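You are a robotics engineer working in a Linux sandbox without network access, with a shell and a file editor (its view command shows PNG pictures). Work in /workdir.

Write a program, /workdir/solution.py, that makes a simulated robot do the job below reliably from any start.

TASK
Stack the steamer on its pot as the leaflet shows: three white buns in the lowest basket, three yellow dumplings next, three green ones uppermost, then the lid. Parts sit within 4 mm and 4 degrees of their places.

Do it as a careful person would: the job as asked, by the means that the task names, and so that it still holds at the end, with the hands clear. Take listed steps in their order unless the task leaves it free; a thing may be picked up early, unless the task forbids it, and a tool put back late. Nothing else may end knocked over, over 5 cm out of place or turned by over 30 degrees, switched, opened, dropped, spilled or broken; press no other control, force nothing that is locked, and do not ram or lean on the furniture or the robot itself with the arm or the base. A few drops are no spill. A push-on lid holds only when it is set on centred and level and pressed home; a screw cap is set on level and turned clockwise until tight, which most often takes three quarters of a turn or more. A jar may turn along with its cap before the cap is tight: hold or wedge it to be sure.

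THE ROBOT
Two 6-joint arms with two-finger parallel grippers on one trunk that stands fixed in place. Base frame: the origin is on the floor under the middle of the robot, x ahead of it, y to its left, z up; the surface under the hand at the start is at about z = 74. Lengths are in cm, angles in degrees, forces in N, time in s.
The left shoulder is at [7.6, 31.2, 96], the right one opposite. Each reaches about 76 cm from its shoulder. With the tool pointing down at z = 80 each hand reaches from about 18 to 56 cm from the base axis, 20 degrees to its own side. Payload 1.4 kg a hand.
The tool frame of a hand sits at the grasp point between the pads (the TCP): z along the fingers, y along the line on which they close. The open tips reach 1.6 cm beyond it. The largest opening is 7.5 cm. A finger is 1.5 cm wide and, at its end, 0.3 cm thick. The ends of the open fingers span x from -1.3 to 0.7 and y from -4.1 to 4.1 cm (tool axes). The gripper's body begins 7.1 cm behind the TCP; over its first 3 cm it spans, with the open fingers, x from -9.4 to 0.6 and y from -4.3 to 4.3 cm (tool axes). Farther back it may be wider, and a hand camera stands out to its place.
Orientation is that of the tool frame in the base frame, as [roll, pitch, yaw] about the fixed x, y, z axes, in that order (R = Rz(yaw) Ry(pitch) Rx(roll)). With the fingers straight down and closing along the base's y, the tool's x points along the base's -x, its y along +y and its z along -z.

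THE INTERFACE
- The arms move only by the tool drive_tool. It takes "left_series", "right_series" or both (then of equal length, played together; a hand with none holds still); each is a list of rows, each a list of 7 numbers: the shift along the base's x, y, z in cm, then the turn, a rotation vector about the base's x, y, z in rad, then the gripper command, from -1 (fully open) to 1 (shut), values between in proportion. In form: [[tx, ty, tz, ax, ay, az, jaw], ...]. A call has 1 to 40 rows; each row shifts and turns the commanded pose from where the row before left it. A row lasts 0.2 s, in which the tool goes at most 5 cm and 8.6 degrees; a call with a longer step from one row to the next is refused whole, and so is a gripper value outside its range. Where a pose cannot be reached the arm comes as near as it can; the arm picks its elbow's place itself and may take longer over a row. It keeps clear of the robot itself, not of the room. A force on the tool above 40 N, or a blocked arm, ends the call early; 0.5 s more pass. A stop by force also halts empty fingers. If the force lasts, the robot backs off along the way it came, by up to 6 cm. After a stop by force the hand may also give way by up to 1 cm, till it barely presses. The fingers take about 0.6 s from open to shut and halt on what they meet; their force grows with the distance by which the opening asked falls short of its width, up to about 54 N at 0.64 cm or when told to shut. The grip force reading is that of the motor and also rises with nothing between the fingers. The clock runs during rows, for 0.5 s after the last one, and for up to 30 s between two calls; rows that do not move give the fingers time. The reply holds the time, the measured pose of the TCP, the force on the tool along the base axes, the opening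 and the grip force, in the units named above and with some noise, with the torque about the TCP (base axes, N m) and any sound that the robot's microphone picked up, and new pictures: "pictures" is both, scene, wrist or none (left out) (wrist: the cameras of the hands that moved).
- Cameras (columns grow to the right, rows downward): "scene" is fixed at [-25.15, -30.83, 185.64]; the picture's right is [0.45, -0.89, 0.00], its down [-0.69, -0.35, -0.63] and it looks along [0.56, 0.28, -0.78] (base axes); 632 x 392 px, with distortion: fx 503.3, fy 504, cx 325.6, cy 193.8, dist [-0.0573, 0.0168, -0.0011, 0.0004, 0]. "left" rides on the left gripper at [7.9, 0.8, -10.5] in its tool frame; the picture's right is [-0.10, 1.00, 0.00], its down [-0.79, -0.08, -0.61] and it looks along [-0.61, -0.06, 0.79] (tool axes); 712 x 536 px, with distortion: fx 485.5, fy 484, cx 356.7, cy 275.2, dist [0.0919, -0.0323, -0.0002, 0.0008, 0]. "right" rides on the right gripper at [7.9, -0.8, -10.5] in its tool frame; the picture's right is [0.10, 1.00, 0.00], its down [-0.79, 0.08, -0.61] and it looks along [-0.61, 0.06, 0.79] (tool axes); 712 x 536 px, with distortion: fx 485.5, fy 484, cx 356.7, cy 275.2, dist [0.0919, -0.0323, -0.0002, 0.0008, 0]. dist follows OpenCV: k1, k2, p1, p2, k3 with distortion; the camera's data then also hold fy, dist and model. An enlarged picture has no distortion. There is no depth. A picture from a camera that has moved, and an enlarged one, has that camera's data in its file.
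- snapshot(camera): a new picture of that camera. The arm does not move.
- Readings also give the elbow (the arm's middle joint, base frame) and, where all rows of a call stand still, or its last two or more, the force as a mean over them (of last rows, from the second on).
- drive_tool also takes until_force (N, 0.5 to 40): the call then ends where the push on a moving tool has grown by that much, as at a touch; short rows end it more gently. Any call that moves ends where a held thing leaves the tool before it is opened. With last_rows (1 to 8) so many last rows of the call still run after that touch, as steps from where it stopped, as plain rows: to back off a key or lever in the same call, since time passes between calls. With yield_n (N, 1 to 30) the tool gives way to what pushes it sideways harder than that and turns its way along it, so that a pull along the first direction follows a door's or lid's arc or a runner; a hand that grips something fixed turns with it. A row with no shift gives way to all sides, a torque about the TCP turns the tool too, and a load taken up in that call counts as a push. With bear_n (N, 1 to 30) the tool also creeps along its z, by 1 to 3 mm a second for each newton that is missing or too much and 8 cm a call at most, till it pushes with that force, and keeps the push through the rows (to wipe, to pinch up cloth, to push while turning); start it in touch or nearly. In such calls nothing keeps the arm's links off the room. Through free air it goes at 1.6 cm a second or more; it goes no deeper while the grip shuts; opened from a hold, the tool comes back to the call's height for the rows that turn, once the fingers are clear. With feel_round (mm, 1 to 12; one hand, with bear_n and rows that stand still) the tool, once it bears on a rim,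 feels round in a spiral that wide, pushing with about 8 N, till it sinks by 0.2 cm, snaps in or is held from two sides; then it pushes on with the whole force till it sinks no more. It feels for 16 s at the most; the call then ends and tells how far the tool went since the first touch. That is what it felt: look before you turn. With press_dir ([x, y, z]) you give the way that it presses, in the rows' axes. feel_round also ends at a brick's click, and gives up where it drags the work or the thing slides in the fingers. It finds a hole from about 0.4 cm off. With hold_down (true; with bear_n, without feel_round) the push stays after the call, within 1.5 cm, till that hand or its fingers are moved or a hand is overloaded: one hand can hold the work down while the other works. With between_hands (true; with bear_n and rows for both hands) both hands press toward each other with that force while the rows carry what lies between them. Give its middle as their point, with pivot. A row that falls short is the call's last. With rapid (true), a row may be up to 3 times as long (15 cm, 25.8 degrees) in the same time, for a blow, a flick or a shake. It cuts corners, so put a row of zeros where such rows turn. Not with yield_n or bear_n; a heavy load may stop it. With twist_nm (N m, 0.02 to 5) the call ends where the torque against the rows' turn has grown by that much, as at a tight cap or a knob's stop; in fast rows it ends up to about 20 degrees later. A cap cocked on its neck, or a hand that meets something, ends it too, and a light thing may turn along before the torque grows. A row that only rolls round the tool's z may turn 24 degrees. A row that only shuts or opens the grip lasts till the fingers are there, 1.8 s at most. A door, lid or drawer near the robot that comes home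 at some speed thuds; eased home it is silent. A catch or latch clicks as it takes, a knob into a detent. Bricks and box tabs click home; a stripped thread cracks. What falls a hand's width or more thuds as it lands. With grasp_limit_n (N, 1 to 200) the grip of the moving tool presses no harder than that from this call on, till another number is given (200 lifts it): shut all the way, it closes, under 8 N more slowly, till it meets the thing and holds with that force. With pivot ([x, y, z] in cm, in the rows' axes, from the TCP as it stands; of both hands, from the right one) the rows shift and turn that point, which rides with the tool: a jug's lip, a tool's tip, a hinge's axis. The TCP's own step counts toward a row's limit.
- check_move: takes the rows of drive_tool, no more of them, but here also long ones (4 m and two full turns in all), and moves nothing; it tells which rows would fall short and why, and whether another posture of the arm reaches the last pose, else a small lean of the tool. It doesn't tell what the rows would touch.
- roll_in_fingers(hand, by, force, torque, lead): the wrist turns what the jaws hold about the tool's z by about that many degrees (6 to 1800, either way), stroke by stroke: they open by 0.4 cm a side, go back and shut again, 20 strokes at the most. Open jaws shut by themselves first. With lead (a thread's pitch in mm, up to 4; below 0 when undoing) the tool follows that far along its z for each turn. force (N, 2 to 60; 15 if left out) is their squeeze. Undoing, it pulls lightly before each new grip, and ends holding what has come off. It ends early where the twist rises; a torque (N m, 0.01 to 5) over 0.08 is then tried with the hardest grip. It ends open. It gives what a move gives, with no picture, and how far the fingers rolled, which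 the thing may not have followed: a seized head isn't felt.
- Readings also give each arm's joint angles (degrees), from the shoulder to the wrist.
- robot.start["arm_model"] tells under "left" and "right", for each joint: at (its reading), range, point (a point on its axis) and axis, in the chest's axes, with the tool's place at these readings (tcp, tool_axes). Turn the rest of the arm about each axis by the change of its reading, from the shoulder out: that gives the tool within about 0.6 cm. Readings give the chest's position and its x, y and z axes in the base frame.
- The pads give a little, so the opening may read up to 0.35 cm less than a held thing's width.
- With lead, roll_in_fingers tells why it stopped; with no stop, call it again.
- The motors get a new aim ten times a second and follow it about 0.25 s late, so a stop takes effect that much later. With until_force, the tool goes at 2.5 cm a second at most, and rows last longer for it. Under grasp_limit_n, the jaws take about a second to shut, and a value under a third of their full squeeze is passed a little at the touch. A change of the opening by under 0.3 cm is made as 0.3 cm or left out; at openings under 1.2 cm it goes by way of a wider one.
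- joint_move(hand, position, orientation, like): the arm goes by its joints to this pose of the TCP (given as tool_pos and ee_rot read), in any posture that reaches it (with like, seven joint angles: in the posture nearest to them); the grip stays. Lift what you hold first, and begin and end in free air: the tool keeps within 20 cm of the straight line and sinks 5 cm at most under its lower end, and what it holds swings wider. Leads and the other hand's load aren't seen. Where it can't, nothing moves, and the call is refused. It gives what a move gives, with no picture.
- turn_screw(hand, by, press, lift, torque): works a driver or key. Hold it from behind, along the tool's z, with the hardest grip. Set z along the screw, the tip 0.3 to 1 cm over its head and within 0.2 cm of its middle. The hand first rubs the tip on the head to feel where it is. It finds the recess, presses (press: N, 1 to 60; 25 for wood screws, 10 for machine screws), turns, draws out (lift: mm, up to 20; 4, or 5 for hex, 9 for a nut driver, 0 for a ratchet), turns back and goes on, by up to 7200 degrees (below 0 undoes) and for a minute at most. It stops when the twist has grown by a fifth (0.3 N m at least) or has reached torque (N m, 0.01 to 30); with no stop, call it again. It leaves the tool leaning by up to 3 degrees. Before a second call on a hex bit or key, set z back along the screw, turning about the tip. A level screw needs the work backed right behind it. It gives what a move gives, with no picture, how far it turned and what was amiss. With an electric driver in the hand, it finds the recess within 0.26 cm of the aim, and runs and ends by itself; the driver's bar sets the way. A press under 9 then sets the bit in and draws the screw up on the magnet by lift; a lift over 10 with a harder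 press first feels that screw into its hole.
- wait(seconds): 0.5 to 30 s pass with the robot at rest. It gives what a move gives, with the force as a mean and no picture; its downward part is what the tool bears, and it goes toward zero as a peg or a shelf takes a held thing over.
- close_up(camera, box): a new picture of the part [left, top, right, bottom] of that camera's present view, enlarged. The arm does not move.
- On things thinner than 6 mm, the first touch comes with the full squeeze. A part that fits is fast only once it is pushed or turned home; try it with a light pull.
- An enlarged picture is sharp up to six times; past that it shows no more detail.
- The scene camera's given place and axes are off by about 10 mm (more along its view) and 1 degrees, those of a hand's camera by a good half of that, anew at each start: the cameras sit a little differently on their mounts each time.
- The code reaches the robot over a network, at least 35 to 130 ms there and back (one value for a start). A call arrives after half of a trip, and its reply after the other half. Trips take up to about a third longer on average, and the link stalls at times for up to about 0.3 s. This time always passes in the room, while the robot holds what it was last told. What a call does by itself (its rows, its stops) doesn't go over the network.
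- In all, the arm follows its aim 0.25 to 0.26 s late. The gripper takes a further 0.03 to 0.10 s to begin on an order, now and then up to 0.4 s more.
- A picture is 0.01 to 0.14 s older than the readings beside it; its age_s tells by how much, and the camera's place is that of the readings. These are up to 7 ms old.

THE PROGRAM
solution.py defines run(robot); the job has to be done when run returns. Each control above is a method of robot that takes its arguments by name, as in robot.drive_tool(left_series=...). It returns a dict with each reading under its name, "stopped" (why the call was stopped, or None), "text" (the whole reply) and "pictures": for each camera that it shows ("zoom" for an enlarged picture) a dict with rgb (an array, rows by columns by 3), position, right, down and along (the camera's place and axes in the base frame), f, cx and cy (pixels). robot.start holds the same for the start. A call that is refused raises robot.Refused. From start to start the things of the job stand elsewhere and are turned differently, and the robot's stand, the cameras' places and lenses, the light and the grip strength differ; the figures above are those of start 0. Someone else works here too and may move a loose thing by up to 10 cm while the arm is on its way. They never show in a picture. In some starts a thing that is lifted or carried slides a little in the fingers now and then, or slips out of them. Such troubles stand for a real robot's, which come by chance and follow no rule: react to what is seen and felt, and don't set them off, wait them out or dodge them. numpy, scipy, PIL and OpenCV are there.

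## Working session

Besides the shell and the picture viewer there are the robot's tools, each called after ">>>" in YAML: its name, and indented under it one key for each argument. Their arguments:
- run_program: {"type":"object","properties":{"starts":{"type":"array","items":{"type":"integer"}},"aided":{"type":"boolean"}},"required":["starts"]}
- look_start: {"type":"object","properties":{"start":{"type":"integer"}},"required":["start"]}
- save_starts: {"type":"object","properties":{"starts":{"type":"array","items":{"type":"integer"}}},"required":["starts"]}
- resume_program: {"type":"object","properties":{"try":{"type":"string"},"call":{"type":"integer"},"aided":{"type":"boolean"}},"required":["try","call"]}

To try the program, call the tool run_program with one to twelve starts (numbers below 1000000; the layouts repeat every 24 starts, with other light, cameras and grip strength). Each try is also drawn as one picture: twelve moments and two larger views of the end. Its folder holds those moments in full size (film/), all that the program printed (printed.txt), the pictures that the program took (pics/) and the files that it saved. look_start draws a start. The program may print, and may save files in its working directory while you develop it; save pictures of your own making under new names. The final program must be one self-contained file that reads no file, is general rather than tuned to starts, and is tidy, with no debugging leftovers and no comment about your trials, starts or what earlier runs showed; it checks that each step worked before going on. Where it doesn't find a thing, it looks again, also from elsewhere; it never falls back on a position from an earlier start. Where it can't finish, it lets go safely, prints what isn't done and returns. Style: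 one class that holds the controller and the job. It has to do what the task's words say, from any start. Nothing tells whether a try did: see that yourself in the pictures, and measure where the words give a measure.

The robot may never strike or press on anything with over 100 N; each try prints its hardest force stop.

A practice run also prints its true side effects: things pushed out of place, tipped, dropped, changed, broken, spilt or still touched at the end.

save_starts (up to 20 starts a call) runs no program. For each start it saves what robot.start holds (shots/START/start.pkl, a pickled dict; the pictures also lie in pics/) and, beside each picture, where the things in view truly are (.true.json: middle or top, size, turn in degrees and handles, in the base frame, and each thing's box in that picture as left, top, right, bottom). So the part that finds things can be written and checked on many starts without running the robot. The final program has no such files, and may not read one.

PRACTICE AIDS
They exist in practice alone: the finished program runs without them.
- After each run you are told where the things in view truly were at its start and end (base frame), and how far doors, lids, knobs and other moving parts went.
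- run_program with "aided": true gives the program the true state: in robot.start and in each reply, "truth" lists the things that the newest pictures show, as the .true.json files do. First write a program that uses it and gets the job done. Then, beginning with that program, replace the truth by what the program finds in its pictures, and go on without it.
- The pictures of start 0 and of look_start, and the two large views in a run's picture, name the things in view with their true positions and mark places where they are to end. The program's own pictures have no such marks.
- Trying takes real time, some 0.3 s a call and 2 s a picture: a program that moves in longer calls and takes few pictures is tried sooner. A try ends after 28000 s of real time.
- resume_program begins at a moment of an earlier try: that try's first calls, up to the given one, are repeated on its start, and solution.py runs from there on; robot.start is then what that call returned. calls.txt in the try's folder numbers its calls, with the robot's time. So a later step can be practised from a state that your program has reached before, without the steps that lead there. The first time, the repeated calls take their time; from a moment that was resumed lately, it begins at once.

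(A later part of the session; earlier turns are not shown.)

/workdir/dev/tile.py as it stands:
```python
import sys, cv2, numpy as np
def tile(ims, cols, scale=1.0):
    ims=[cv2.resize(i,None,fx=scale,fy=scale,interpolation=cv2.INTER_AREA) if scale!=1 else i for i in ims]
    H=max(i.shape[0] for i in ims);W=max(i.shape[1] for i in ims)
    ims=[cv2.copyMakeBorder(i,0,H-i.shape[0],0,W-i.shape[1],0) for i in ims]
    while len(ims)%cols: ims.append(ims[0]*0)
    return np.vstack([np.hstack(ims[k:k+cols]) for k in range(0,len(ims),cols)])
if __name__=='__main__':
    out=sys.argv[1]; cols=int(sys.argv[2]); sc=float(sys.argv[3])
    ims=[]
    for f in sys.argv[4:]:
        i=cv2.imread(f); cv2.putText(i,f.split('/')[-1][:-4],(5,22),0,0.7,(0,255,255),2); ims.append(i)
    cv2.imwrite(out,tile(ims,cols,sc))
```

>>> run_program:
  starts: [0,5]
  aided: true

```text
start 0: the program ran to its end; ended at 430 s after 266 calls; force stops 0; side effects: st bun1 is still touched; picture: runs/012_start0/film.png
truly, at the start (base frame, cm): steamer pot middle [63.3, 3.9, 77.0], turned -135.0 degrees; steamer basket middle [71.9, 37.6, 76.9], turned -135.0 degrees; pork bun middle [60.1, 21.7, 76.9], turned -96.0 degrees; pork bun middle [41.0, 12.0, 76.9], turned 104.0 degrees; pork bun middle [54.2, 16.0, 76.9], turned -16.0 degrees; steamer basket middle [80.5, 16.2, 76.9], turned -124.0 degrees; shumai dumpling middle [35.1, 6.3, 76.8], turned -176.0 degrees; shumai dumpling middle [58.8, 29.0, 76.8], turned -136.0 degrees; shumai dumpling middle [48.2, 10.3, 76.8], turned 64.0 degrees; steamer basket middle [46.4, -15.9, 76.9], turned -70.0 degrees; cabbage dumpling middle [52.8, 23.3, 76.8], turned -56.0 degrees; cabbage dumpling middle [42.3, 4.7,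 76.8], turned 144.0 degrees; cabbage dumpling middle [46.9, 17.6, 76.8], turned 24.0 degrees; steamer lid middle [27.6, -7.6, 76.9], turned -133.0 degrees; dumpling board middle [49.1, 15.4, 74.6], turned -136.0 degrees
truly, at the end (base frame, cm): steamer pot middle [63.3, 3.8, 77.0], turned -135.0 degrees; steamer basket middle [63.5, 3.6, 82.1], turned -135.0 degrees; pork bun middle [66.0, 1.0, 82.1], turned -111.0 degrees; pork bun middle [59.9, 3.1, 88.2], turned 176.0 degrees; pork bun middle [64.1, 7.4, 82.1], turned -40.0 degrees; steamer basket middle [80.5, 16.2, 76.9], turned -124.0 degrees; shumai dumpling middle [35.1, 6.3, 76.8], turned -176.0 degrees; shumai dumpling middle [58.8, 29.0, 76.8], turned -136.0 degrees; shumai dumpling middle [48.2, 10.3, 76.8], turned 64.0 degrees; steamer basket middle [46.4, -15.9, 76.9], turned -70.0 degrees; cabbage dumpling middle [52.8, 23.3, 76.8], turned -56.0 degrees; cabbage dumpling middle [42.3, 4.7, 76.8], turned 144.0 degrees; cabbage dumpling middle [46.9, 17.6, 76.8], turned 24.0 degrees; steamer lid middle [27.6, -7.6, 76.9], turned -133.0 degrees; dumpling board middle [49.1, 15.4, 74.6], turned -136.0 degrees; steamer leaflet middle [76.0, -20.6, 87.3], turned -129.0 degrees
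e 1012, in plan_setting
    raise Setback(f"the {thing.kind} cannot be set down as it is held")
<run_path>.Setback: the bun cannot be set down as it is held

During handling of the above exception, another exception occurred:

Traceback (most recent call last):
  File "solution.py", line 1600, in run
    EXPERIMENT(S) if 'EXPERIMENT' in globals() else S.run()
                                                    ~~~~~^^
  File "solution.py", line 1524, in run
    self.recover()
    ~~~~~~~~~~~~^^
  File "solution.py", line 1509, in recover
    raise RuntimeError("holding")
RuntimeError: holding

calls 266 clock 429.8 cpu 41

start 5: the program ran to its end; ended at 816 s after 492 calls; force stops 0; side effects: st shumai0 is still touched; picture: runs/012_start5/film.png
truly, at the start (base frame, cm): steamer pot middle [63.3, 3.9, 77.0], turned -135.0 degrees; steamer basket middle [74.8, 38.0, 76.9], turned -137.0 degrees; pork bun middle [60.9, 22.3, 76.9], turned -95.0 degrees; pork bun middle [42.0, 12.3, 76.9], turned 105.0 degrees; pork bun middle [55.1, 16.5, 76.9], turned -15.0 degrees; steamer basket middle [81.3, 19.4, 76.9], turned -113.0 degrees; shumai dumpling middle [36.1, 6.5, 76.8], turned -175.0 degrees; shumai dumpling middle [59.5, 29.6, 76.8], turned -135.0 degrees; shumai dumpling middle [49.2, 10.7, 76.8], turned 65.0 degrees; steamer basket middle [47.8, -13.6, 76.9], turned -71.0 degrees; cabbage dumpling middle [53.6, 23.8, 76.8], turned -55.0 degrees; cabbage dumpling middle [43.4, 5.0, 76.8], turned 145.0 degrees; cabbage dumpling middle [47.8, 18.0, 76.8], turned 25.0 degrees; steamer lid middle [26.3, -9.2, 76.9], turned -135.0 degrees; dumpling board middle [50.0, 15.8, 74.6], turned -135.0 degrees
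truly, at the end (base frame, cm): steamer pot middle [63.3, 3.9, 77.0], turned -135.0 degrees; steamer basket middle [63.1, 3.9, 82.1], turned -138.0 degrees; steamer basket middle [63.0, 3.7, 87.1], turned -135.0 degrees; shumai dumpling middle [59.7, 3.1, 87.2], turned -48.0 degrees; shumai dumpling middle [65.6, 1.2, 87.0], turned -96.0 degrees; shumai dumpling middle [64.1, 7.4, 87.0], turned 102.0 degrees; steamer basket middle [47.8, -13.6, 76.9], turned -71.0 degrees; cabbage dumpling middle [53.6, 23.8, 76.8], turned -55.0 degrees; cabbage dumpling middle [43.4, 5.0, 76.8], turned 145.0 degrees; cabbage dumpling middle [47.8, 18.0, 76.8], turned 25.0 degrees; steamer lid middle [26.3, -9.2, 76.9], turned -135.0 degrees; dumpling board middle [50.0, 15.8, 74.6], turned -135.0 degrees; steamer leaflet middle [79.3, -20.5, 87.3], turned -122.0 degrees
 in recover
    self.withdraw(hand)
    ~~~~~~~~~~~~~^^^^^^
  File "solution.py", line 1460, in withdraw
    self.slide(hand, above(hand, back, 1.2), above(hand, back, arm.retreat))
    ~~~~~~~~~~^^^^^^^^^^^^^^^^^^^^^^^^^^^^^^^^^^^^^^^^^^^^^^^^^^^^^^^^^^^^^^
  File "solution.py", line 1174, in slide
    self.drive(hand, [self.reach(hand, pose) for pose in poses], pace)
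                      ~~~~~~~~~~^^^^^^^^^^^^
  File "solution.py", line 879, in reach
    raise Setback(f"the {hand} hand does not reach {pose[:3, 3].round(1)}")
<run_path>.Setback: the left hand does not reach [60.1  3.8 88.6]

calls 492 clock 815.3 cpu 74
```

```bash
cd /workdir; for r in runs/012*; do echo $r; grep -vE "^   (look|settle)|^discover" $r/dev.log | cut -c1-200; done
```

```text
runs/012_start0
plan basket [71.5 38.5 74. ] left 2.11 4.0 tilt 40.0 incline 0.0 lean 0.0 heads -24.0 -24.0
closed basket 0.53 [-0.2  -0.03  0.01  0.69  1.76  0.22]
setting [  0.     0.     0.     0.     0.   -45.27] held [   2.85    7.44    3.99  -30.2  -140.76   10.  ]
seated? [ -0.09   0.11   0.11   0.86   0.55 -54.09]
placed basket [ 0.06  0.01  0.23 13.75]
plan basket [63.1  4.8 79.2] left 2.14 4.0 tilt 32.0 incline 0.0 lean 0.0 heads -75.0 -61.0
closed basket 0.53 [-0.05  0.11  0.34  0.21  0.16 -0.49]
setting [  0.     0.     0.     0.     0.   -41.17] held [   2.2     7.7     3.72  -82.05 -128.03   24.  ]
seated? [ -0.1    0.07   0.08  -0.13  -0.27 -35.91]
placed basket [0.14 0.01 0.3  0.25]
plan bun [59.8 22.5 75.2] left 1.59 6.8 tilt 48.0 incline 0.0 lean 0.0 heads -6.0 -38.0
closed bun 4.0 [-0.03 -0.04  0.11 -0.14  0.39 -0.  ]
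setting [  0.    0.    0.1   0.    0.  -60. ] held [   1.28   -0.      1.85   -6.94 -131.87    3.01]
placed bun [0.04 0.01 0.03 0.  ]
plan bun [53.9 16.8 75.2] left 0.88 6.8 tilt 45.0 incline 11.0 lean 0.0 heads 42.0 16.0
closed bun 3.85 [-0.05  0.17  0.03 -0.81  0.81 -0.12]
setting [  0.     0.     0.35   0.     0.   -72.  ] held [   1.28   -0.31    2.05   30.68 -133.95  -29.07]
placed bun [0.46 0.01 0.02 0.  ]
plan bun [63.7  8.5 80.4] right 0.54 5.2 tilt 57.0 incline 7.0 lean 0.0 heads 46.0 40.0
closed bun 3.98 [ 0.1   0.13 -0.11  0.6   0.67  0.95]
setting [  0.    0.    0.1   0.    0.  -75. ] held [   1.43   -0.13    1.97   67.86 -109.87  -44.02]
placed bun [0.27 0.01 0.04 0.  ]
plan bun [40.8 12.6 75.2] left 0.66 5.8 tilt 30.0 incline -8.0 lean 0.0 heads -90.0 -20.0
closed bun 3.96 [-0.05  0.01 -0.14  0.03  0.67  0.18]
the bun cannot be set down as it is held
Traceback (most recent call last):
  File "solution.py", line 1521, in run
    self.fill(unfilled[0])
    ~~~~~~~~~^^^^^^^^^^^^^
  File "solution.py", line 1493, in fill
    self.put(thing, slot, post)
    ~~~~~~~~^^^^^^^^^^^^^^^^^^^
  File "solution.py", line 1418, in put
    setting = self.plan_setting(thing, slot)
  File "solution.py", line 1012, in plan_setting
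    raise Setback(f"the {thing.kind} cannot be set down as it is held")
<run_path>.Setback: the bun cannot be set down as it is held

During handling of the above exception, another exception occurred:

Traceback (most recent call last):
  File "solution.py", line 1600, in run
    EXPERIMENT(S) if 'EXPERIMENT' in globals() else S.run()
                                                    ~~~~~^^
  File "solution.py", line 1524, in run
    self.recover()
    ~~~~~~~~~~~~^^
  File "solution.py", line 1509, in recover
    raise RuntimeError("holding")
RuntimeError: holding

runs/012_start5
plan basket [74.7 38.7 74. ] left 1.93 4.0 tilt 52.0 incline 0.0 lean 0.0 heads -12.0 -11.0
closed basket 0.66 [-0.03 -0.03  0.   -0.37  0.66  0.13]
setting [  0.     0.     0.     0.     0.   -44.05] held [   3.99    7.54    3.19  -13.41 -126.99    6.81]
seated? [ -0.01   0.03   0.03  -0.27  -0.4  -44.24]
SHORT None ['left hand out of reach, approached as far as the arm can: row 3 (row 3: the arm would meet the other arm; short by 0.8 cm and 0.0 degrees)']
the left hand was stopped
plan bun [60.9 22.9 75.2] left 1.58 6.8 tilt 48.0 incline 0.0 lean 0.0 heads -36.0 -21.0
closed bun 3.89 [ 0.08 -0.04  0.02  0.01  0.78 -0.36]
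setting [  0.    0.    0.1   0.    0.  -21. ] held [   1.31   -0.03    1.99  -40.88 -126.41   17.73]
placed bun [0.22 0.01 0.06 0.  ]
plan bun [55.3 17.  75.2] left 0.65 5.8 tilt 51.0 incline 6.0 lean 0.0 heads -84.0 27.0
plan bun [42.2 12.6 75.2] right 1.03 6.8 tilt 57.0 incline 0.0 lean 0.0 heads 12.0 45.0
closed bun 3.63 [-0.12 -0.14 -0.08 -1.9   0.75 -0.29]
the fingers missed the bun
plan bun [55.2 17.  75.2] left 0.65 5.8 tilt 51.0 incline 6.0 lean 0.0 heads -84.0 27.0
plan bun [42.2 12.6 75.2] right 1.0 6.8 tilt 57.0 incline 0.0 lean 0.0 heads 12.0 45.0
closed bun 3.86 [ 0.04  0.03  0.1  -0.39  0.12 -0.14]
setting [  0.     0.     0.35   0.     0.   -15.  ] held [   1.35   -0.      1.81   13.19 -122.76   -6.8 ]
placed bun [0.16 0.   0.04 0.  ]
plan bun [66.1  2.2 80.4] left 1.58 6.8 tilt 48.0 incline 0.0 lean 0.0 heads -42.0 -39.0
closed bun 3.93 [-0.15  0.04  0.36  0.2   0.54 -0.22]
setting [  0.    0.    0.1   0.    0.  -18. ] held [   1.21   -0.01    1.61  -73.74 -114.02   33.12]
placed bun [0.1 0.  0.  0. ]
plan bun [55.2 17.  75.2] left 0.56 5.8 tilt 30.0 incline -8.0 lean 0.0 heads 30.0 -15.0
closed bun 3.96 [0.06 0.05 0.19 0.24 0.73 0.36]
setting [  0.     0.     0.35  -0.    -0.   -93.  ] held [   0.84    0.19    2.13   58.64 -138.57   -3.64]
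placed bun [0.15 0.   0.03 0.  ]
plan basket [81.5 20.3 74. ] left 0.87 4.0 tilt 60.0 incline 0.0 lean 24.0 heads 23.0 15.0
closed basket 0.59 [ 0.08 -0.15 -0.05  0.84 -1.32  1.35]
setting [  0.     0.     0.     0.     0.   -66.43] held [   4.73   -7.57    3.36   35.93 -116.47  -23.24]
seated? [ -0.08  -0.07   0.02   0.02   0.3  -70.94]
placed basket [0.13 0.02 0.09 0.29]
plan shumai [59.4 30.2 75.2] left 2.01 5.9 tilt 51.0 incline 0.0 lean 0.0 heads -66.0 -33.0
closed shumai 3.04 [ 0.13  0.07  0.01  0.03  0.36 -0.28]
setting [ 0.   0.   0.1  0.   0.  -6. ] held [   1.88   -0.01    2.13  -73.7  -113.71   32.81]
placed shumai [0.02 0.   0.04 0.  ]
plan shumai [49.4 11.3 75.2] left 1.47 5.9 tilt 51.0 incline 0.0 lean 0.0 heads -6.0 21.0
closed shumai 3.04 [ 0.19 -0.08  0.08  0.4  -0.64  0.04]
setting [  0.    0.    0.1   0.    0.  -21. ] held [   1.66    0.03    2.28   -6.68 -131.55    3.61]
placed shumai [0.38 0.   0.04 0.  ]
plan shumai [64.9  8.  85.5] right 1.3 4.9 tilt 60.0 incline 7.0 lean 0.0 heads 31.0 39.0
closed shumai 3.17 [-0.06 -0.08  0.17 -0.27  0.73  0.04]
setting [  0.    0.    0.1   0.    0.  -12. ] held [   2.03   -0.3     1.73   -2.13 -119.4    -8.51]
placed shumai [0.09 0.01 0.03 0.  ]
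plan shumai [36.5  6.8 75.2] left 1.13 5.9 tilt 36.0 incline -5.0 lean 0.0 heads -132.0 -9.0
closed shumai 3.14 [ 0.1  -0.09  0.02  1.29 -0.37 -0.64]
setting [ 0.   0.   0.1  0.   0.  81. ] held [   1.5     0.14    2.43 -141.37  -75.74   47.28]
placed shumai [0.42 0.   0.05 0.  ]
plan shumai [60.3  3.3 85.5] left 0.82 4.9 tilt 36.0 incline -5.0 lean 0.0 heads 1.0 -9.0
closed shumai 3.14 [ 0.25 -0.37  1.08 -2.42 -3.   -0.45]
the left hand does not reach [60.1  3.8 93.2]
Traceback (most recent call last):
  File "solution.py", line 1521, in run
    self.fill(unfilled[0])
    ~~~~~~~~~^^^^^^^^^^^^^
  File "solution.py", line 1491, in fill
    self.pick(thing, plan)
    ~~~~~~~~~^^^^^^^^^^^^^
  File "solution.py", line 1397, in pick
    self.slide(hand, above(hand, self.tool(hand), lift))
    ~~~~~~~~~~^^^^^^^^^^^^^^^^^^^^^^^^^^^^^^^^^^^^^^^^^^
  File "solution.py", line 1174, in slide
    self.drive(hand, [self.reach(hand, pose) for pose in poses], pace)
                      ~~~~~~~~~~^^^^^^^^^^^^
  File "solution.py", line 879, in reach
    raise Setback(f"the {hand} hand does not reach {pose[:3, 3].round(1)}")
<run_path>.Setback: the left hand does not reach [60.1  3.8 93.2]

During handling of the above exception, another exception occurred:

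Traceback (most recent call last):
  File "solution.py", line 1600, in run
    EXPERIMENT(S) if 'EXPERIMENT' in globals() else S.run()
                                                    ~~~~~^^
  File "solution.py", line 1524, in run
    self.recover()
    ~~~~~~~~~~~~^^
  File "solution.py", line 1505, in recover
    self.withdraw(hand)
    ~~~~~~~~~~~~~^^^^^^
  File "solution.py", line 1460, in withdraw
    self.slide(hand, above(hand, back, 1.2), above(hand, back, arm.retreat))
    ~~~~~~~~~~^^^^^^^^^^^^^^^^^^^^^^^^^^^^^^^^^^^^^^^^^^^^^^^^^^^^^^^^^^^^^^
  File "solution.py", line 1174, in slide
    self.drive(hand, [self.reach(hand, pose) for pose in poses], pace)
                      ~~~~~~~~~~^^^^^^^^^^^^
  File "solution.py", line 879, in reach
    raise Setback(f"the {hand} hand does not reach {pose[:3, 3].round(1)}")
<run_path>.Setback: the left hand does not reach [60.1  3.8 88.6]
```

```bash
cd /workdir; for r in runs/012*; do echo $r; ls -l --time-style=full-iso $r/*.jpg $r/dev.log $r/solution.py $r/film.png| awk '{print $7,$9}' | sort | sed -n '1,4p;$p'; ls $r/*.jpg | wc -l; done; head -60 runs/012_start0/calls.txt | cut -c1-150; nproc; uptime
```

```text
runs/012_start0
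00:00:00.000000000 runs/012_start0/film.png
12:06:59.095833823 runs/012_start0/solution.py
12:09:14.987033077 runs/012_start0/v047.jpg
12:09:23.126504791 runs/012_start0/v051.jpg
12:19:01.609168982 runs/012_start0/dev.log
43
runs/012_start5
00:00:00.000000000 runs/012_start5/film.png
12:06:58.944582359 runs/012_start5/solution.py
12:09:19.017686516 runs/012_start5/v047.jpg
12:09:27.573171332 runs/012_start5/v051.jpg
12:31:21.621135749 runs/012_start5/dev.log
82
1 1.6 s drive_tool
2 4.4 s drive_tool
3 7.9 s drive_tool
4 9.0 s wait
5 9.1 s snapshot
6 11.9 s drive_tool
7 13.0 s wait
8 13.2 s snapshot
9 17.8 s drive_tool
10 18.9 s wait
11 19.0 s snapshot
12 21.3 s drive_tool
13 22.5 s wait
14 22.6 s snapshot
15 24.9 s drive_tool
16 26.0 s wait
17 26.1 s snapshot
18 29.1 s drive_tool
19 30.2 s wait
20 30.3 s snapshot
21 34.6 s drive_tool
22 38.7 s drive_tool
23 39.8 s wait
24 39.9 s snapshot
25 42.2 s drive_tool
26 43.3 s wait
27 43.4 s snapshot
28 46.8 s drive_tool
29 47.9 s wait
30 48.0 s snapshot
31 51.4 s drive_tool
32 52.5 s wait
33 52.6 s snapshot
34 55.1 s drive_tool
35 56.2 s wait
36 56.3 s snapshot
37 60.0 s drive_tool
38 61.2 s wait
39 61.3 s snapshot
40 66.0 s drive_tool
41 79.3 s check_move
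42 83.9 s drive_tool
43 85.3 s drive_tool
44 85.5 s check_move
45 90.3 s drive_tool
46 91.4 s wait
47 91.5 s snapshot
48 93.3 s drive_tool
49 95.5 s drive_tool
50 96.6 s wait
51 96.8 s snapshot
52 98.5 s drive_tool
53 100.7 s drive_tool
54 102.2 s drive_tool
55 104.6 s drive_tool
56 105.8 s drive_tool
57 108.5 s drive_tool
58 108.8 s check_move
59 115.6 s drive_tool
60 116.8 s wait
2
 12:33:09 up  2:31,  0 users,  load average: 0.00, 0.02, 0.05
```

```bash
cd /workdir; grep -vE "^discover" runs/012_start0/dev.log | cut -c1-230 | sed -n '1,200p' | grep -v "^  File\|^    "
```

```text
plan basket [71.5 38.5 74. ] left 2.11 4.0 tilt 40.0 incline 0.0 lean 0.0 heads -24.0 -24.0
   look 47 l t91 2 | ba 0.84/1 e[-0.3   0.07  0.  ] tl0/0
   settle 48 True 1 [-0.15 -0.48 -0.36 -0.04  0.69 -0.35] -> [ 0.   -0.16 -0.21 -0.03  0.19 -0.04]
   look 51 l t97 2 | ba 0.71/3 e[-0.29  0.07  0.  ] tl0/0
   settleH 52 True 1 [ 0.4   0.1   0.    0.06 -0.06 -0.02] -> [-0.08  0.1   0.    0.02  1.15  0.04]
   settle 54 True 2 [-0.51  0.07 -1.6  -0.09  2.66  0.05] -> [-0.02 -0.02  0.12  0.63  1.27  0.22]
closed basket 0.53 [-0.2  -0.03  0.01  0.69  1.76  0.22]
   look 61 l t117 0 | 
   look 63 r t118 9 | po 0.93/3 e[0. 0. 0.] tl0/0 | ba* 0.82/3 e[ 0.03 -0.06 -0.04] tl9/9
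setting [  0.     0.     0.     0.     0.   -45.27] held [   2.85    7.44    3.99  -30.2  -140.76   10.  ]
   settle 65 True 0 [-0.03  0.05 -0.12  0.09  0.14 -0.05] -> [-0.03  0.05 -0.12  0.09  0.14 -0.05]
   look 68 r t124 9 | po 0.82/0 e[0. 0. 0.] tl0/0 | ba* 0.88/1 e[ 0.06 -0.09 -0.02] tl2/2
   settleH 73 True 5 [ 0.18 -0.09  0.    0.22  0.18 -8.96] -> [ 0.09  0.    0.   -0.38 -0.81 -0.18]
   look 76 r t138 9 | po 0.81/0 e[0. 0. 0.] tl0/0 | ba* 0.88/0 e[-0.   -0.02  0.01] tl1/1
seated? [ -0.09   0.11   0.11   0.86   0.55 -54.09]
   look 81 r t147 9 | ba 0.90/0 e[ 0.04  0.01 -0.01] tl0/0 | po 0.93/1 e[0. 0. 0.] tl0/0
placed basket [ 0.06  0.01  0.23 13.75]
plan basket [63.1  4.8 79.2] left 2.14 4.0 tilt 32.0 incline 0.0 lean 0.0 heads -75.0 -61.0
   look 86 l t154 2 | ba 0.85/4 e[ 0.03  0.02 -0.03] tl0/0
   settle 86 True 0 [ 0.03  0.16 -0.26  0.22  0.12  0.19] -> [ 0.03  0.16 -0.26  0.22  0.12  0.19]
   look 89 l t157 2 | ba 0.84/1 e[ 0.02  0.01 -0.03] tl0/0
   settleH 89 True 0 [ 0.1   0.03 -0.    0.35  0.12  0.16] -> [ 0.1   0.03 -0.    0.35  0.12  0.16]
   settle 90 True 1 [-0.04  0.11 -0.72  0.67  0.8   0.18] -> [-0.13  0.13 -0.12  0.32  0.75  0.14]
closed basket 0.53 [-0.05  0.11  0.34  0.21  0.16 -0.49]
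   look 97 l t169 1 | 
   look 99 r t171 9 | po 0.91/8 e[0. 0. 0.] tl0/0 | ba* 0.79/0 e[ 0.1  -0.04 -0.23] tl5/5
setting [  0.     0.     0.     0.     0.   -41.17] held [   2.2     7.7     3.72  -82.05 -128.03   24.  ]
   settle 100 True 1 [-0.46 -0.15 -1.69  0.87  2.19 -0.28] -> [-0.1  -0.1   0.09  0.19  0.87 -0.09]
   look 103 r t176 9 | po 0.79/5 e[0. 0. 0.] tl0/0 | ba* 0.90/8 e[ 0.03 -0.14 -0.05] tl2/2
   settleH 107 True 4 [ 0.25 -0.1   0.   -1.27  0.25  5.16] -> [ 0.08  0.04  0.    0.13  0.19 -0.04]
   look 110 r t188 9 | po 0.70/1 e[0. 0. 0.] tl0/0 | ba* 0.87/1 e[-0.04 -0.02 -0.02] tl0/0
seated? [ -0.1    0.07   0.08  -0.13  -0.27 -35.91]
   look 115 r t197 8 | ba 0.90/0 e[-0.03 -0.05 -0.01] tl0/0
placed basket [0.14 0.01 0.3  0.25]
plan bun [59.8 22.5 75.2] left 1.59 6.8 tilt 48.0 incline 0.0 lean 0.0 heads -6.0 -38.0
   look 122 l t209 2 | bu 0.85/1 e[-0.2  -0.14 -0.02] tl0/0
   settle 124 True 2 [ 0.22  0.26  0.12 -0.34 -0.03  0.94] -> [-0.04  0.04 -0.01 -0.36  0.65  0.7 ]
   look 127 l t216 5 | bu 0.94/2 e[-0.16 -0.19 -0.01] tl0/0 | bu 0.81/1 e[-0.21 -0.14 -0.02] tl0/0 | gr 0.95/0 e[-0.11 -0.17 -0.03] tl0/0 | sh 0.95/1 e[-0.22 -0.09 -0.  ] tl0/0
   settleH 128 True 1 [ 0.21 -0.27  0.   -0.27 -0.32 -0.23] -> [ 0.04 -0.15  0.   -0.17  0.12 -0.1 ]
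   settle 130 True 2 [-0.47 -0.06 -1.52  0.08  1.77 -0.09] -> [ 0.07 -0.08  0.11 -0.17  0.13 -0.02]
closed bun 4.0 [-0.03 -0.04  0.11 -0.14  0.39 -0.  ]
   look 134 l t226 3 | bu 0.89/1 e[-0.17 -0.19 -0.01] tl0/0 | gr 0.92/2 e[-0.12 -0.18 -0.03] tl0/0 | sh 0.95/3 e[-0.23 -0.11 -0.  ] tl0/0
   look 139 l t236 1 | bu* 1.00/1 e[ 0.11 -0.14 -0.1 ] tl5/5
   look 141 r t238 8 | po 0.79/1 e[0. 0. 0.] tl0/0 | ba 0.88/0 e[-0.04 -0.06  0.  ] tl0/0
setting [  0.    0.    0.1   0.    0.  -60. ] held [   1.28   -0.      1.85   -6.94 -131.87    3.01]
   settle 143 True 0 [ 0.11  0.16  0.27 -0.14  0.16  0.05] -> [ 0.11  0.16  0.27 -0.14  0.16  0.05]
   look 146 l t244 0 | 
   look 148 r t246 7 | ba 0.87/1 e[-0.05 -0.07  0.  ] tl0/0
   settleH 149 True 1 [ 0.1   0.05  0.    0.15 -0.04  0.22] -> [ 0.09 -0.01  0.    0.04 -0.07  0.11]
   settle 153 False 3 [-0.01  0.03 -0.31  0.21  0.29  0.17] -> [ 0.05  0.02  0.16  0.04 -0.07  0.13]
   look 158 r t263 9 | po 0.82/1 e[0. 0. 0.] tl0/0 | ba 0.91/0 e[-0.05 -0.07  0.01] tl0/0 | bu 0.85/1 e[ 0.16 -0.01  0.  ] tl0/0
placed bun [0.04 0.01 0.03 0.  ]
plan bun [53.9 16.8 75.2] left 0.88 6.8 tilt 45.0 incline 11.0 lean 0.0 heads 42.0 16.0
   look 165 l t275 4 | bu 0.95/1 e[-0.18 -0.2  -0.01] tl0/0 | gr 0.93/4 e[-0.13 -0.19 -0.03] tl0/0
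   settle 165 True 0 [ 0.21  0.02  0.13 -0.12 -0.61  0.38] -> [ 0.21  0.02  0.13 -0.12 -0.61  0.38]
   look 168 l t279 5 | bu 0.97/1 e[-0.18 -0.2  -0.01] tl0/0 | sh 0.95/0 e[-0.03 -0.13  0.  ] tl0/0 | gr 0.92/0 e[-0.14 -0.19 -0.03] tl0/0
   settleH 168 True 0 [-0.03  0.13  0.   -0.07  0.41  0.11] -> [-0.03  0.13  0.   -0.07  0.41  0.11]
   settle 172 True 4 [-0.48  0.37 -1.36  0.66  1.88  0.13] -> [ 0.02 -0.15  0.11 -0.89  0.39 -0.34]
closed bun 3.85 [-0.05  0.17  0.03 -0.81  0.81 -0.12]
   look 177 l t292 4 | sh 0.91/2 e[-0.03 -0.13  0.  ] tl0/0 | gr 0.87/1 e[-0.14 -0.19 -0.04] tl0/0 | bu* 0.79/1 e[-0.15 -0.26 -0.12] tl0/0
   look 182 l t302 3 | bu 0.97/3 e[-0.22  0.07  0.01] tl0/0 | bu* 0.75/2 e[ 0.02 -0.2  -0.06] tl5/5
   look 184 r t303 6 | ba 0.96/23 e[-0.3   0.13 -0.01] tl0/0 | ba 0.81/41 MISS | bu 0.91/0 e[-0.19  0.05  0.01] tl0/0
setting [  0.     0.     0.35   0.     0.   -72.  ] held [   1.28   -0.31    2.05   30.68 -133.95  -29.07]
   settle 187 True 3 [ 0.22 -0.31  0.67  0.4  -0.32 -0.8 ] -> [-0.01 -0.03  0.2  -0.2   0.6  -0.4 ]
   look 190 l t312 2 | ba 0.85/21 e[-0.29  0.09 -0.  ] tl0/0
   look 192 r t314 7 | ba 0.95/11 e[-0.25  0.08 -0.  ] tl0/0 | bu 0.87/0 e[-0.16  0.03  0.  ] tl0/0
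   settleH 196 True 4 [ 0.3   0.09 -0.   -0.08 -0.01  0.4 ] -> [-0.07  0.02  0.    0.08  0.38  0.16]
   settle 200 False 3 [-0.04  0.    0.35  0.01  0.25  0.15] -> [ 0.18 -0.01  0.11 -1.57  0.64 -0.4 ]
   look 205 r t335 8 | ba 0.98/4 e[-0.23  0.08 -0.01] tl0/0 | bu 0.91/0 e[-0.16  0.01  0.  ] tl0/0 | bu 0.88/2 e[-0.24 -0.13 -0.  ] tl0/0
placed bun [0.46 0.01 0.02 0.  ]
plan bun [63.7  8.5 80.4] right 0.54 5.2 tilt 57.0 incline 7.0 lean 0.0 heads 46.0 40.0
   look 212 r t346 0 | 
   settle 213 True 1 [-0.3   0.26 -0.33 -0.18  0.44 -0.21] -> [-0.08  0.04 -0.36 -0.12  0.35 -0.22]
   look 216 r t352 0 | 
   settleH 216 True 0 [ 0.14  0.04 -0.   -0.1   0.21 -0.01] -> [ 0.14  0.04 -0.   -0.1   0.21 -0.01]
   settle 218 True 2 [-0.01 -0.05 -0.91 -0.49  0.88 -0.01] -> [ 0.07  0.1  -0.13  0.48  0.65  0.84]
closed bun 3.98 [ 0.1   0.13 -0.11  0.6   0.67  0.95]
   look 222 r t360 0 | 
   look 227 r t366 1 | bu* 0.86/1 e[-0.16 -0.09 -0.03] tl6/6
   look 229 l t368 5 | po 0.74/3 e[0. 0. 0.] tl0/0 | ba 0.92/6 e[-0.23  0.04  0.03] tl0/0 | bu 0.76/5 e[-0.1   0.06 -0.01] tl0/0
setting [  0.    0.    0.1   0.    0.  -75. ] held [   1.43   -0.13    1.97   67.86 -109.87  -44.02]
   settle 230 True 1 [-0.43  0.19 -0.29 -0.19  0.91  0.47] -> [-0.09 -0.04 -0.2   0.    0.59  0.17]
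   look 233 r t375 0 | 
   look 235 l t376 3 | ba 0.88/13 e[-0.21  0.03  0.04] tl0/0
   settleH 237 True 2 [ 0.27  0.06 -0.    0.04 -0.02 -0.15] -> [-0.01 -0.01  0.   -0.25  0.72 -0.14]
   settle 238 True 0 [-0.06 -0.05 -0.19 -0.47  0.88 -0.07] -> [-0.06 -0.05 -0.19 -0.47  0.88 -0.07]
   look 243 l t391 5 | po 0.58/2 e[0. 0. 0.] tl0/0 | ba 0.95/5 e[-0.21  0.02  0.05] tl0/0 | bu 0.82/2 e[-0.14 -0.    0.03] tl0/0
placed bun [0.27 0.01 0.04 0.  ]
plan bun [40.8 12.6 75.2] left 0.66 5.8 tilt 30.0 incline -8.0 lean 0.0 heads -90.0 -20.0
   look 250 l t404 5 | sh 0.88/5 e[-0.05 -0.09 -0.  ] tl0/0 | gr 0.92/0 e[-0.02 -0.31 -0.02] tl0/0 | bu 0.90/3 e[-0.11 -0.33 -0.03] tl0/0 | sh 0.89/1 e[-0.02 -0.16 -0.04] tl0/0
   settle 250 True 0 [ 0.17  0.23 -0.06  0.36  0.03  0.19] -> [ 0.17  0.23 -0.06  0.36  0.03  0.19]
   look 253 l t408 5 | sh 0.92/2 e[-0.05 -0.09 -0.  ] tl0/0 | gr 0.81/0 e[-0.02 -0.31 -0.03] tl0/0 | bu 0.90/1 e[-0.11 -0.32 -0.03] tl0/0 | sh 0.89/5 e[-0.02 -0.17 -0.04] tl0/0
   settleH 254 True 1 [ 0.32 -0.09  0.    0.08 -0.34  0.17] -> [-0.04  0.05  0.    0.43  0.49  0.13]
   settle 255 True 1 [-0.45  0.21 -0.92  0.9   1.83  0.15] -> [-0.08 -0.   -0.15  0.12  0.72  0.13]
closed bun 3.96 [-0.05  0.01 -0.14  0.03  0.67  0.18]
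   look 259 l t416 5 | sh 0.90/2 e[-0.05 -0.09 -0.  ] tl0/0 | gr 0.83/0 e[-0.02 -0.31 -0.03] tl0/0 | sh 0.92/2 e[-0.02 -0.16 -0.04] tl0/0 | bu* 0.76/3 e[-0.18 -0.27 -0.03] tl2/1
   look 264 l t428 4 | ba 0.95/9 e[-0.2   0.01  0.05] tl0/0 | bu 0.88/2 e[-0.21 -0.02  0.03] tl0/0 | bu* 0.72/1 e[-0.09 -0.07 -0.11] tl6/5
   look 266 r t430 8 | ba 0.96/3 e[-0.19  0.01  0.05] tl0/0 | bu 0.81/0 e[-0.08  0.04 -0.02] tl0/0 | bu* 0.91/1 e[-0.06 -0.06 -0.13] tl6/5
the bun cannot be set down as it is held
Traceback (most recent call last):
<run_path>.Setback: the bun cannot be set down as it is held

During handling of the above exception, another exception occurred:

Traceback (most recent call last):
RuntimeError: holding
```

```bash
cd /workdir; grep -vE "^discover" runs/012_start5/dev.log | cut -c1-200 | grep -v "^  File\|^    " | awk '/plan shumai \[49.4/{p=1} p' | head -75; cd runs/012_start0; python ../../dev/tile.py ../../dev/t.png 3 0.75 v063.jpg v068.jpg v081.jpg v165.jpg v182.jpg v184.jpg
```

```text
plan shumai [49.4 11.3 75.2] left 1.47 5.9 tilt 51.0 incline 0.0 lean 0.0 heads -6.0 21.0
   look 340 l t568 3 | ba 0.79/10 e[ 0.05 -0.    0.02] tl0/0 | ba 0.77/1 e[ 0.07 -0.01  0.04] tl0/0 | sh 0.25/2 MISS e[-2.21 -2.39 -0.05] tl0/0 | gr 1.00/1 e[-0.24 -0.24 -0.06] tl0/0
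   look 340 l t568 4 | ba 0.79/2 e[ 0.05 -0.    0.02] tl0/0 | ba 0.74/1 e[ 0.07 -0.02  0.04] tl0/0 | gr 0.94/0 e[-0.24 -0.24 -0.06] tl0/0 | sh 1.00/31 e[-0.55 -0.27 -0.01] tl0/0
   settle 342 True 2 [ 1.77  2.14  0.11  0.16 -0.21  0.45] -> [-0.01 -0.03 -0.05  1.27  1.49 -0.36]
   look 345 l t576 3 | ba 0.76/2 e[ 0.05 -0.01  0.02] tl0/0 | gr 0.90/1 e[-0.24 -0.24 -0.07] tl0/0 | sh 0.95/1 e[-0.53 -0.22  0.  ] tl0/0
   settleH 346 True 1 [ 0.16 -0.13  0.   -0.01 -0.3  -0.34] -> [ 0.04 -0.06  0.    0.18  0.03 -0.32]
   settle 349 True 3 [-0.33  0.11 -1.08  0.74  1.26 -0.31] -> [-0.04  0.1  -0.13  0.76  0.1   0.15]
closed shumai 3.04 [ 0.19 -0.08  0.08  0.4  -0.64  0.04]
   look 353 l t588 3 | ba 0.72/2 e[ 0.05 -0.01  0.02] tl0/0 | gr 0.95/2 e[-0.24 -0.24 -0.07] tl0/0 | sh* 1.00/7 e[-0.51 -0.08  0.03] tl2/0
   look 358 l t597 3 | ba 0.96/11 e[ 0.07 -0.03  0.04] tl0/0 | sh 0.95/1 e[-0.04  0.04  0.03] tl0/0 | sh* 0.96/1 e[-0.47 -0.23  0.11] tl6/4
   look 360 r t599 5 | ba 0.76/2 e[ 0.05 -0.01  0.02] tl0/0 | ba 0.92/1 e[ 0.07 -0.03  0.04] tl0/0 | sh 0.93/0 e[-0.03  0.05  0.03] tl0/0
setting [  0.    0.    0.1   0.    0.  -21. ] held [   1.66    0.03    2.28   -6.68 -131.55    3.61]
   settle 361 True 1 [-0.05 -0.34 -0.33  0.    0.74 -3.38] -> [ 0.07 -0.18 -0.11 -0.3  -0.3  -1.43]
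   look 364 l t605 1 | ba 0.96/7 e[ 0.07 -0.03  0.04] tl0/0
   look 366 r t607 4 | ba 0.72/1 e[ 0.05 -0.01  0.02] tl0/0 | ba 0.90/1 e[ 0.07 -0.02  0.03] tl0/0 | sh 0.97/0 e[-0.02  0.05  0.04] tl0/0
   settleH 370 True 4 [ 0.21  0.02 -0.   -0.13 -0.15 -0.13] -> [-0.05  0.    0.   -0.27 -0.64 -0.25]
   settle 374 False 3 [-0.35  0.16 -0.21 -0.   -0.15 -0.25] -> [-0.16  0.12 -0.06 -0.44 -1.49 -0.53]
   look 379 r t630 6 | ba 0.69/0 e[ 0.05 -0.01  0.01] tl0/0 | ba 0.94/1 e[ 0.07 -0.02  0.03] tl0/0 | sh 0.93/0 e[-0.01  0.07  0.04] tl0/0 | sh 0.82/1 e[-0.13 -0.02  0.04] tl0/0
placed shumai [0.38 0.   0.04 0.  ]
plan shumai [64.9  8.  85.5] right 1.3 4.9 tilt 60.0 incline 7.0 lean 0.0 heads 31.0 39.0
   look 386 r t641 0 | 
   settle 386 True 0 [-0.15  0.04 -0.45 -0.42  0.2   0.14] -> [-0.15  0.04 -0.45 -0.42  0.2   0.14]
   look 389 r t646 0 | 
   settleH 389 True 0 [ 0.14  0.05 -0.    0.09  0.27  0.11] -> [ 0.14  0.05 -0.    0.09  0.27  0.11]
   settle 390 True 1 [ 0.05 -0.02 -1.04 -0.39  1.01  0.11] -> [-0.04 -0.04  0.18 -0.19  0.7   0.13]
closed shumai 3.17 [-0.06 -0.08  0.17 -0.27  0.73  0.04]
   look 394 r t652 0 | 
   look 399 r t659 1 | sh* 0.74/2 e[ 0.05 -0.29  0.08] tl5/5
   look 401 l t660 4 | ba 0.67/4 e[ 0.05 -0.01  0.02] tl0/0 | ba 0.87/19 e[ 0.06 -0.02  0.03] tl0/0 | sh 0.88/1 e[-0.01  0.08  0.03] tl0/0
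setting [  0.    0.    0.1   0.    0.  -12. ] held [   2.03   -0.3     1.73   -2.13 -119.4    -8.51]
   settle 401 True 0 [-0.16  0.13 -0.19  0.19  0.31  0.5 ] -> [-0.16  0.13 -0.19  0.19  0.31  0.5 ]
   look 404 r t665 0 | 
   look 406 l t666 3 | ba 0.63/4 e[ 0.05 -0.01  0.02] tl0/0 | ba 0.86/8 e[ 0.05 -0.02  0.02] tl0/0
   settleH 409 True 3 [ 0.25 -0.25  0.   -0.24 -0.03 -0.51] -> [ 0.02 -0.01  0.   -0.14  0.28  0.08]
   settle 413 False 3 [-0.03 -0.03 -0.25 -0.23  0.46  0.1 ] -> [-0.18 -0.09 -0.26 -0.3   0.91  0.34]
   look 418 l t686 4 | ba 0.62/4 e[ 0.05 -0.01  0.02] tl0/0 | ba 0.88/19 e[ 0.04 -0.02  0.02] tl0/0 | sh 1.00/3 e[-0.03  0.09  0.02] tl0/0 | sh 0.90/1 e[-0.25 -0.03  0.02] tl0/0
placed shumai [0.09 0.01 0.03 0.  ]
plan shumai [36.5  6.8 75.2] left 1.13 5.9 tilt 36.0 incline -5.0 lean 0.0 heads -132.0 -9.0
   look 425 l t702 4 | gr 0.95/1 e[-0.   -0.32 -0.05] tl0/0 | sh 1.00/2 e[ 0.04 -0.38 -0.04] tl0/0
   settle 425 True 0 [-0.12  0.04 -0.31  0.72  0.25 -0.33] -> [-0.12  0.04 -0.31  0.72  0.25 -0.33]
   look 428 l t706 3 | gr 1.00/1 e[ 0.01 -0.31 -0.05] tl0/0 | sh 0.97/2 e[ 0.04 -0.38 -0.03] tl0/0
   settleH 429 True 1 [ 0.25 -0.26  0.    0.26 -0.09 -0.14] -> [0.12 0.02 0.   0.54 0.47 0.17]
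   settle 433 True 4 [-0.37  0.3  -1.2   1.43  2.14  0.19] -> [-0.01  0.08  0.07  1.55  0.07 -0.48]
closed shumai 3.14 [ 0.1  -0.09  0.02  1.29 -0.37 -0.64]
   look 437 l t719 3 | gr 0.89/2 e[ 0.01 -0.3  -0.05] tl0/0 | sh* 0.86/5 e[-0.03 -0.41  0.01] tl1/0
   look 443 l t736 4 | ba 0.93/2 e[ 0.04 -0.02  0.02] tl0/0 | sh 0.96/1 e[-0.03  0.1   0.02] tl0/0 | sh 0.85/2 e[-0.19 -0.02  0.03] tl0/0 | sh* 1.00/5 e[ 0.09 -0.03  0.04] tl6/4
   look 445 r t738 5 | ba 0.70/4 e[ 0.05 -0.01  0.03] tl0/0 | ba 0.94/0 e[ 0.04 -0.02  0.02] tl0/0 | sh 0.97/0 e[-0.03  0.1   0.02] tl0/0 | sh* 0.95/1 e[0.08 0.   0.06] tl6/4
setting [ 0.   0.   0.1  0.   0.  81. ] held [   1.5     0.14    2.43 -141.37  -75.74   47.28]
   settle 447 True 2 [ 0.06 -0.25 -0.02  0.1   0.7   3.06] -> [ 0.   -0.   -0.24  0.61  1.25  0.62]
   look 450 l t746 1 | ba 0.78/2 e[ 0.04 -0.02  0.02] tl0/0
   look 452 r t747 4 | ba 0.72/1 e[ 0.05 -0.01  0.03] tl0/0 | ba 0.88/1 e[ 0.04 -0.02  0.02] tl0/0 | sh 1.00/0 e[-0.03  0.1   0.02] tl0/0
   settleH 456 True 4 [-0.28  0.05  0.   -0.    0.42 -0.34] -> [ 0.07 -0.05  0.   -0.39 -0.63 -0.25]
   settle 460 False 3 [-0.26  0.13 -0.12 -0.13 -0.15 -0.24] -> [-0.3   0.18 -0.12 -0.35 -0.64 -0.22]
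   look 465 r t770 6 | ba 0.70/3 e[ 0.05 -0.01  0.03] tl0/0 | ba 0.93/5 e[ 0.04 -0.02  0.02] tl0/0 | sh 1.00/1 e[-0.03  0.1   0.02] tl0/0 | sh 0.90/1 e[-0.17 -0.02  0.03] tl0/0 | sh 0.80/2 e[-0.01 -0.
placed shumai [0.42 0.   0.05 0.  ]
plan shumai [60.3  3.3 85.5] left 0.82 4.9 tilt 36.0 incline -5.0 lean 0.0 heads 1.0 -9.0
   look 470 l t777 4 | ba 0.93/1 e[ 0.04 -0.02  0.02] tl0/0 | sh 0.93/1 e[-0.03  0.1   0.01] tl0/0 | sh 0.93/2 e[-0.17 -0.01  0.03] tl0/0 | sh 0.73/1 e[ 0.04 -0.1   0.02] tl0/0
   settle 473 False 3 [ 0.19  0.25 -0.57 -0.03  0.28  0.29] -> [-0.12  0.09 -0.33 -0.19 -0.03  0.02]
   look 476 l t786 2 | ba 0.62/5 e[ 0.05 -0.01  0.03] tl0/0 | ba 0.80/3 e[ 0.04 -0.02  0.02] tl0/0
   settleH 482 False 6 [ 0.23 -0.12  0.   -0.32 -0.34 -0.06] -> [-0.72  0.38  0.   -0.16  0.02 -0.1 ]
   settle 488 False 6 [-1.09  0.65 -7.22  3.16  6.11 -0.04] -> [ 0.23 -0.26  1.09 -2.1  -2.93 -0.29]
closed shumai 3.14 [ 0.25 -0.37  1.08 -2.42 -3.   -0.45]
   look 492 l t815 1 | ba 0.46/12 MISS e[ 0.15 -0.01  0.03] tl0/0 | ba 0.73/12 e[0.24 0.08 0.02] tl0/0
the left hand does not reach [60.1  3.8 93.2]
Traceback (most recent call last):
<run_path>.Setback: the left hand does not reach [60.1  3.8 93.2]

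During handling of the above exception, another exception occurred:

Traceback (most recent call last):
<run_path>.Setback: the left hand does not reach [60.1  3.8 88.6]
```

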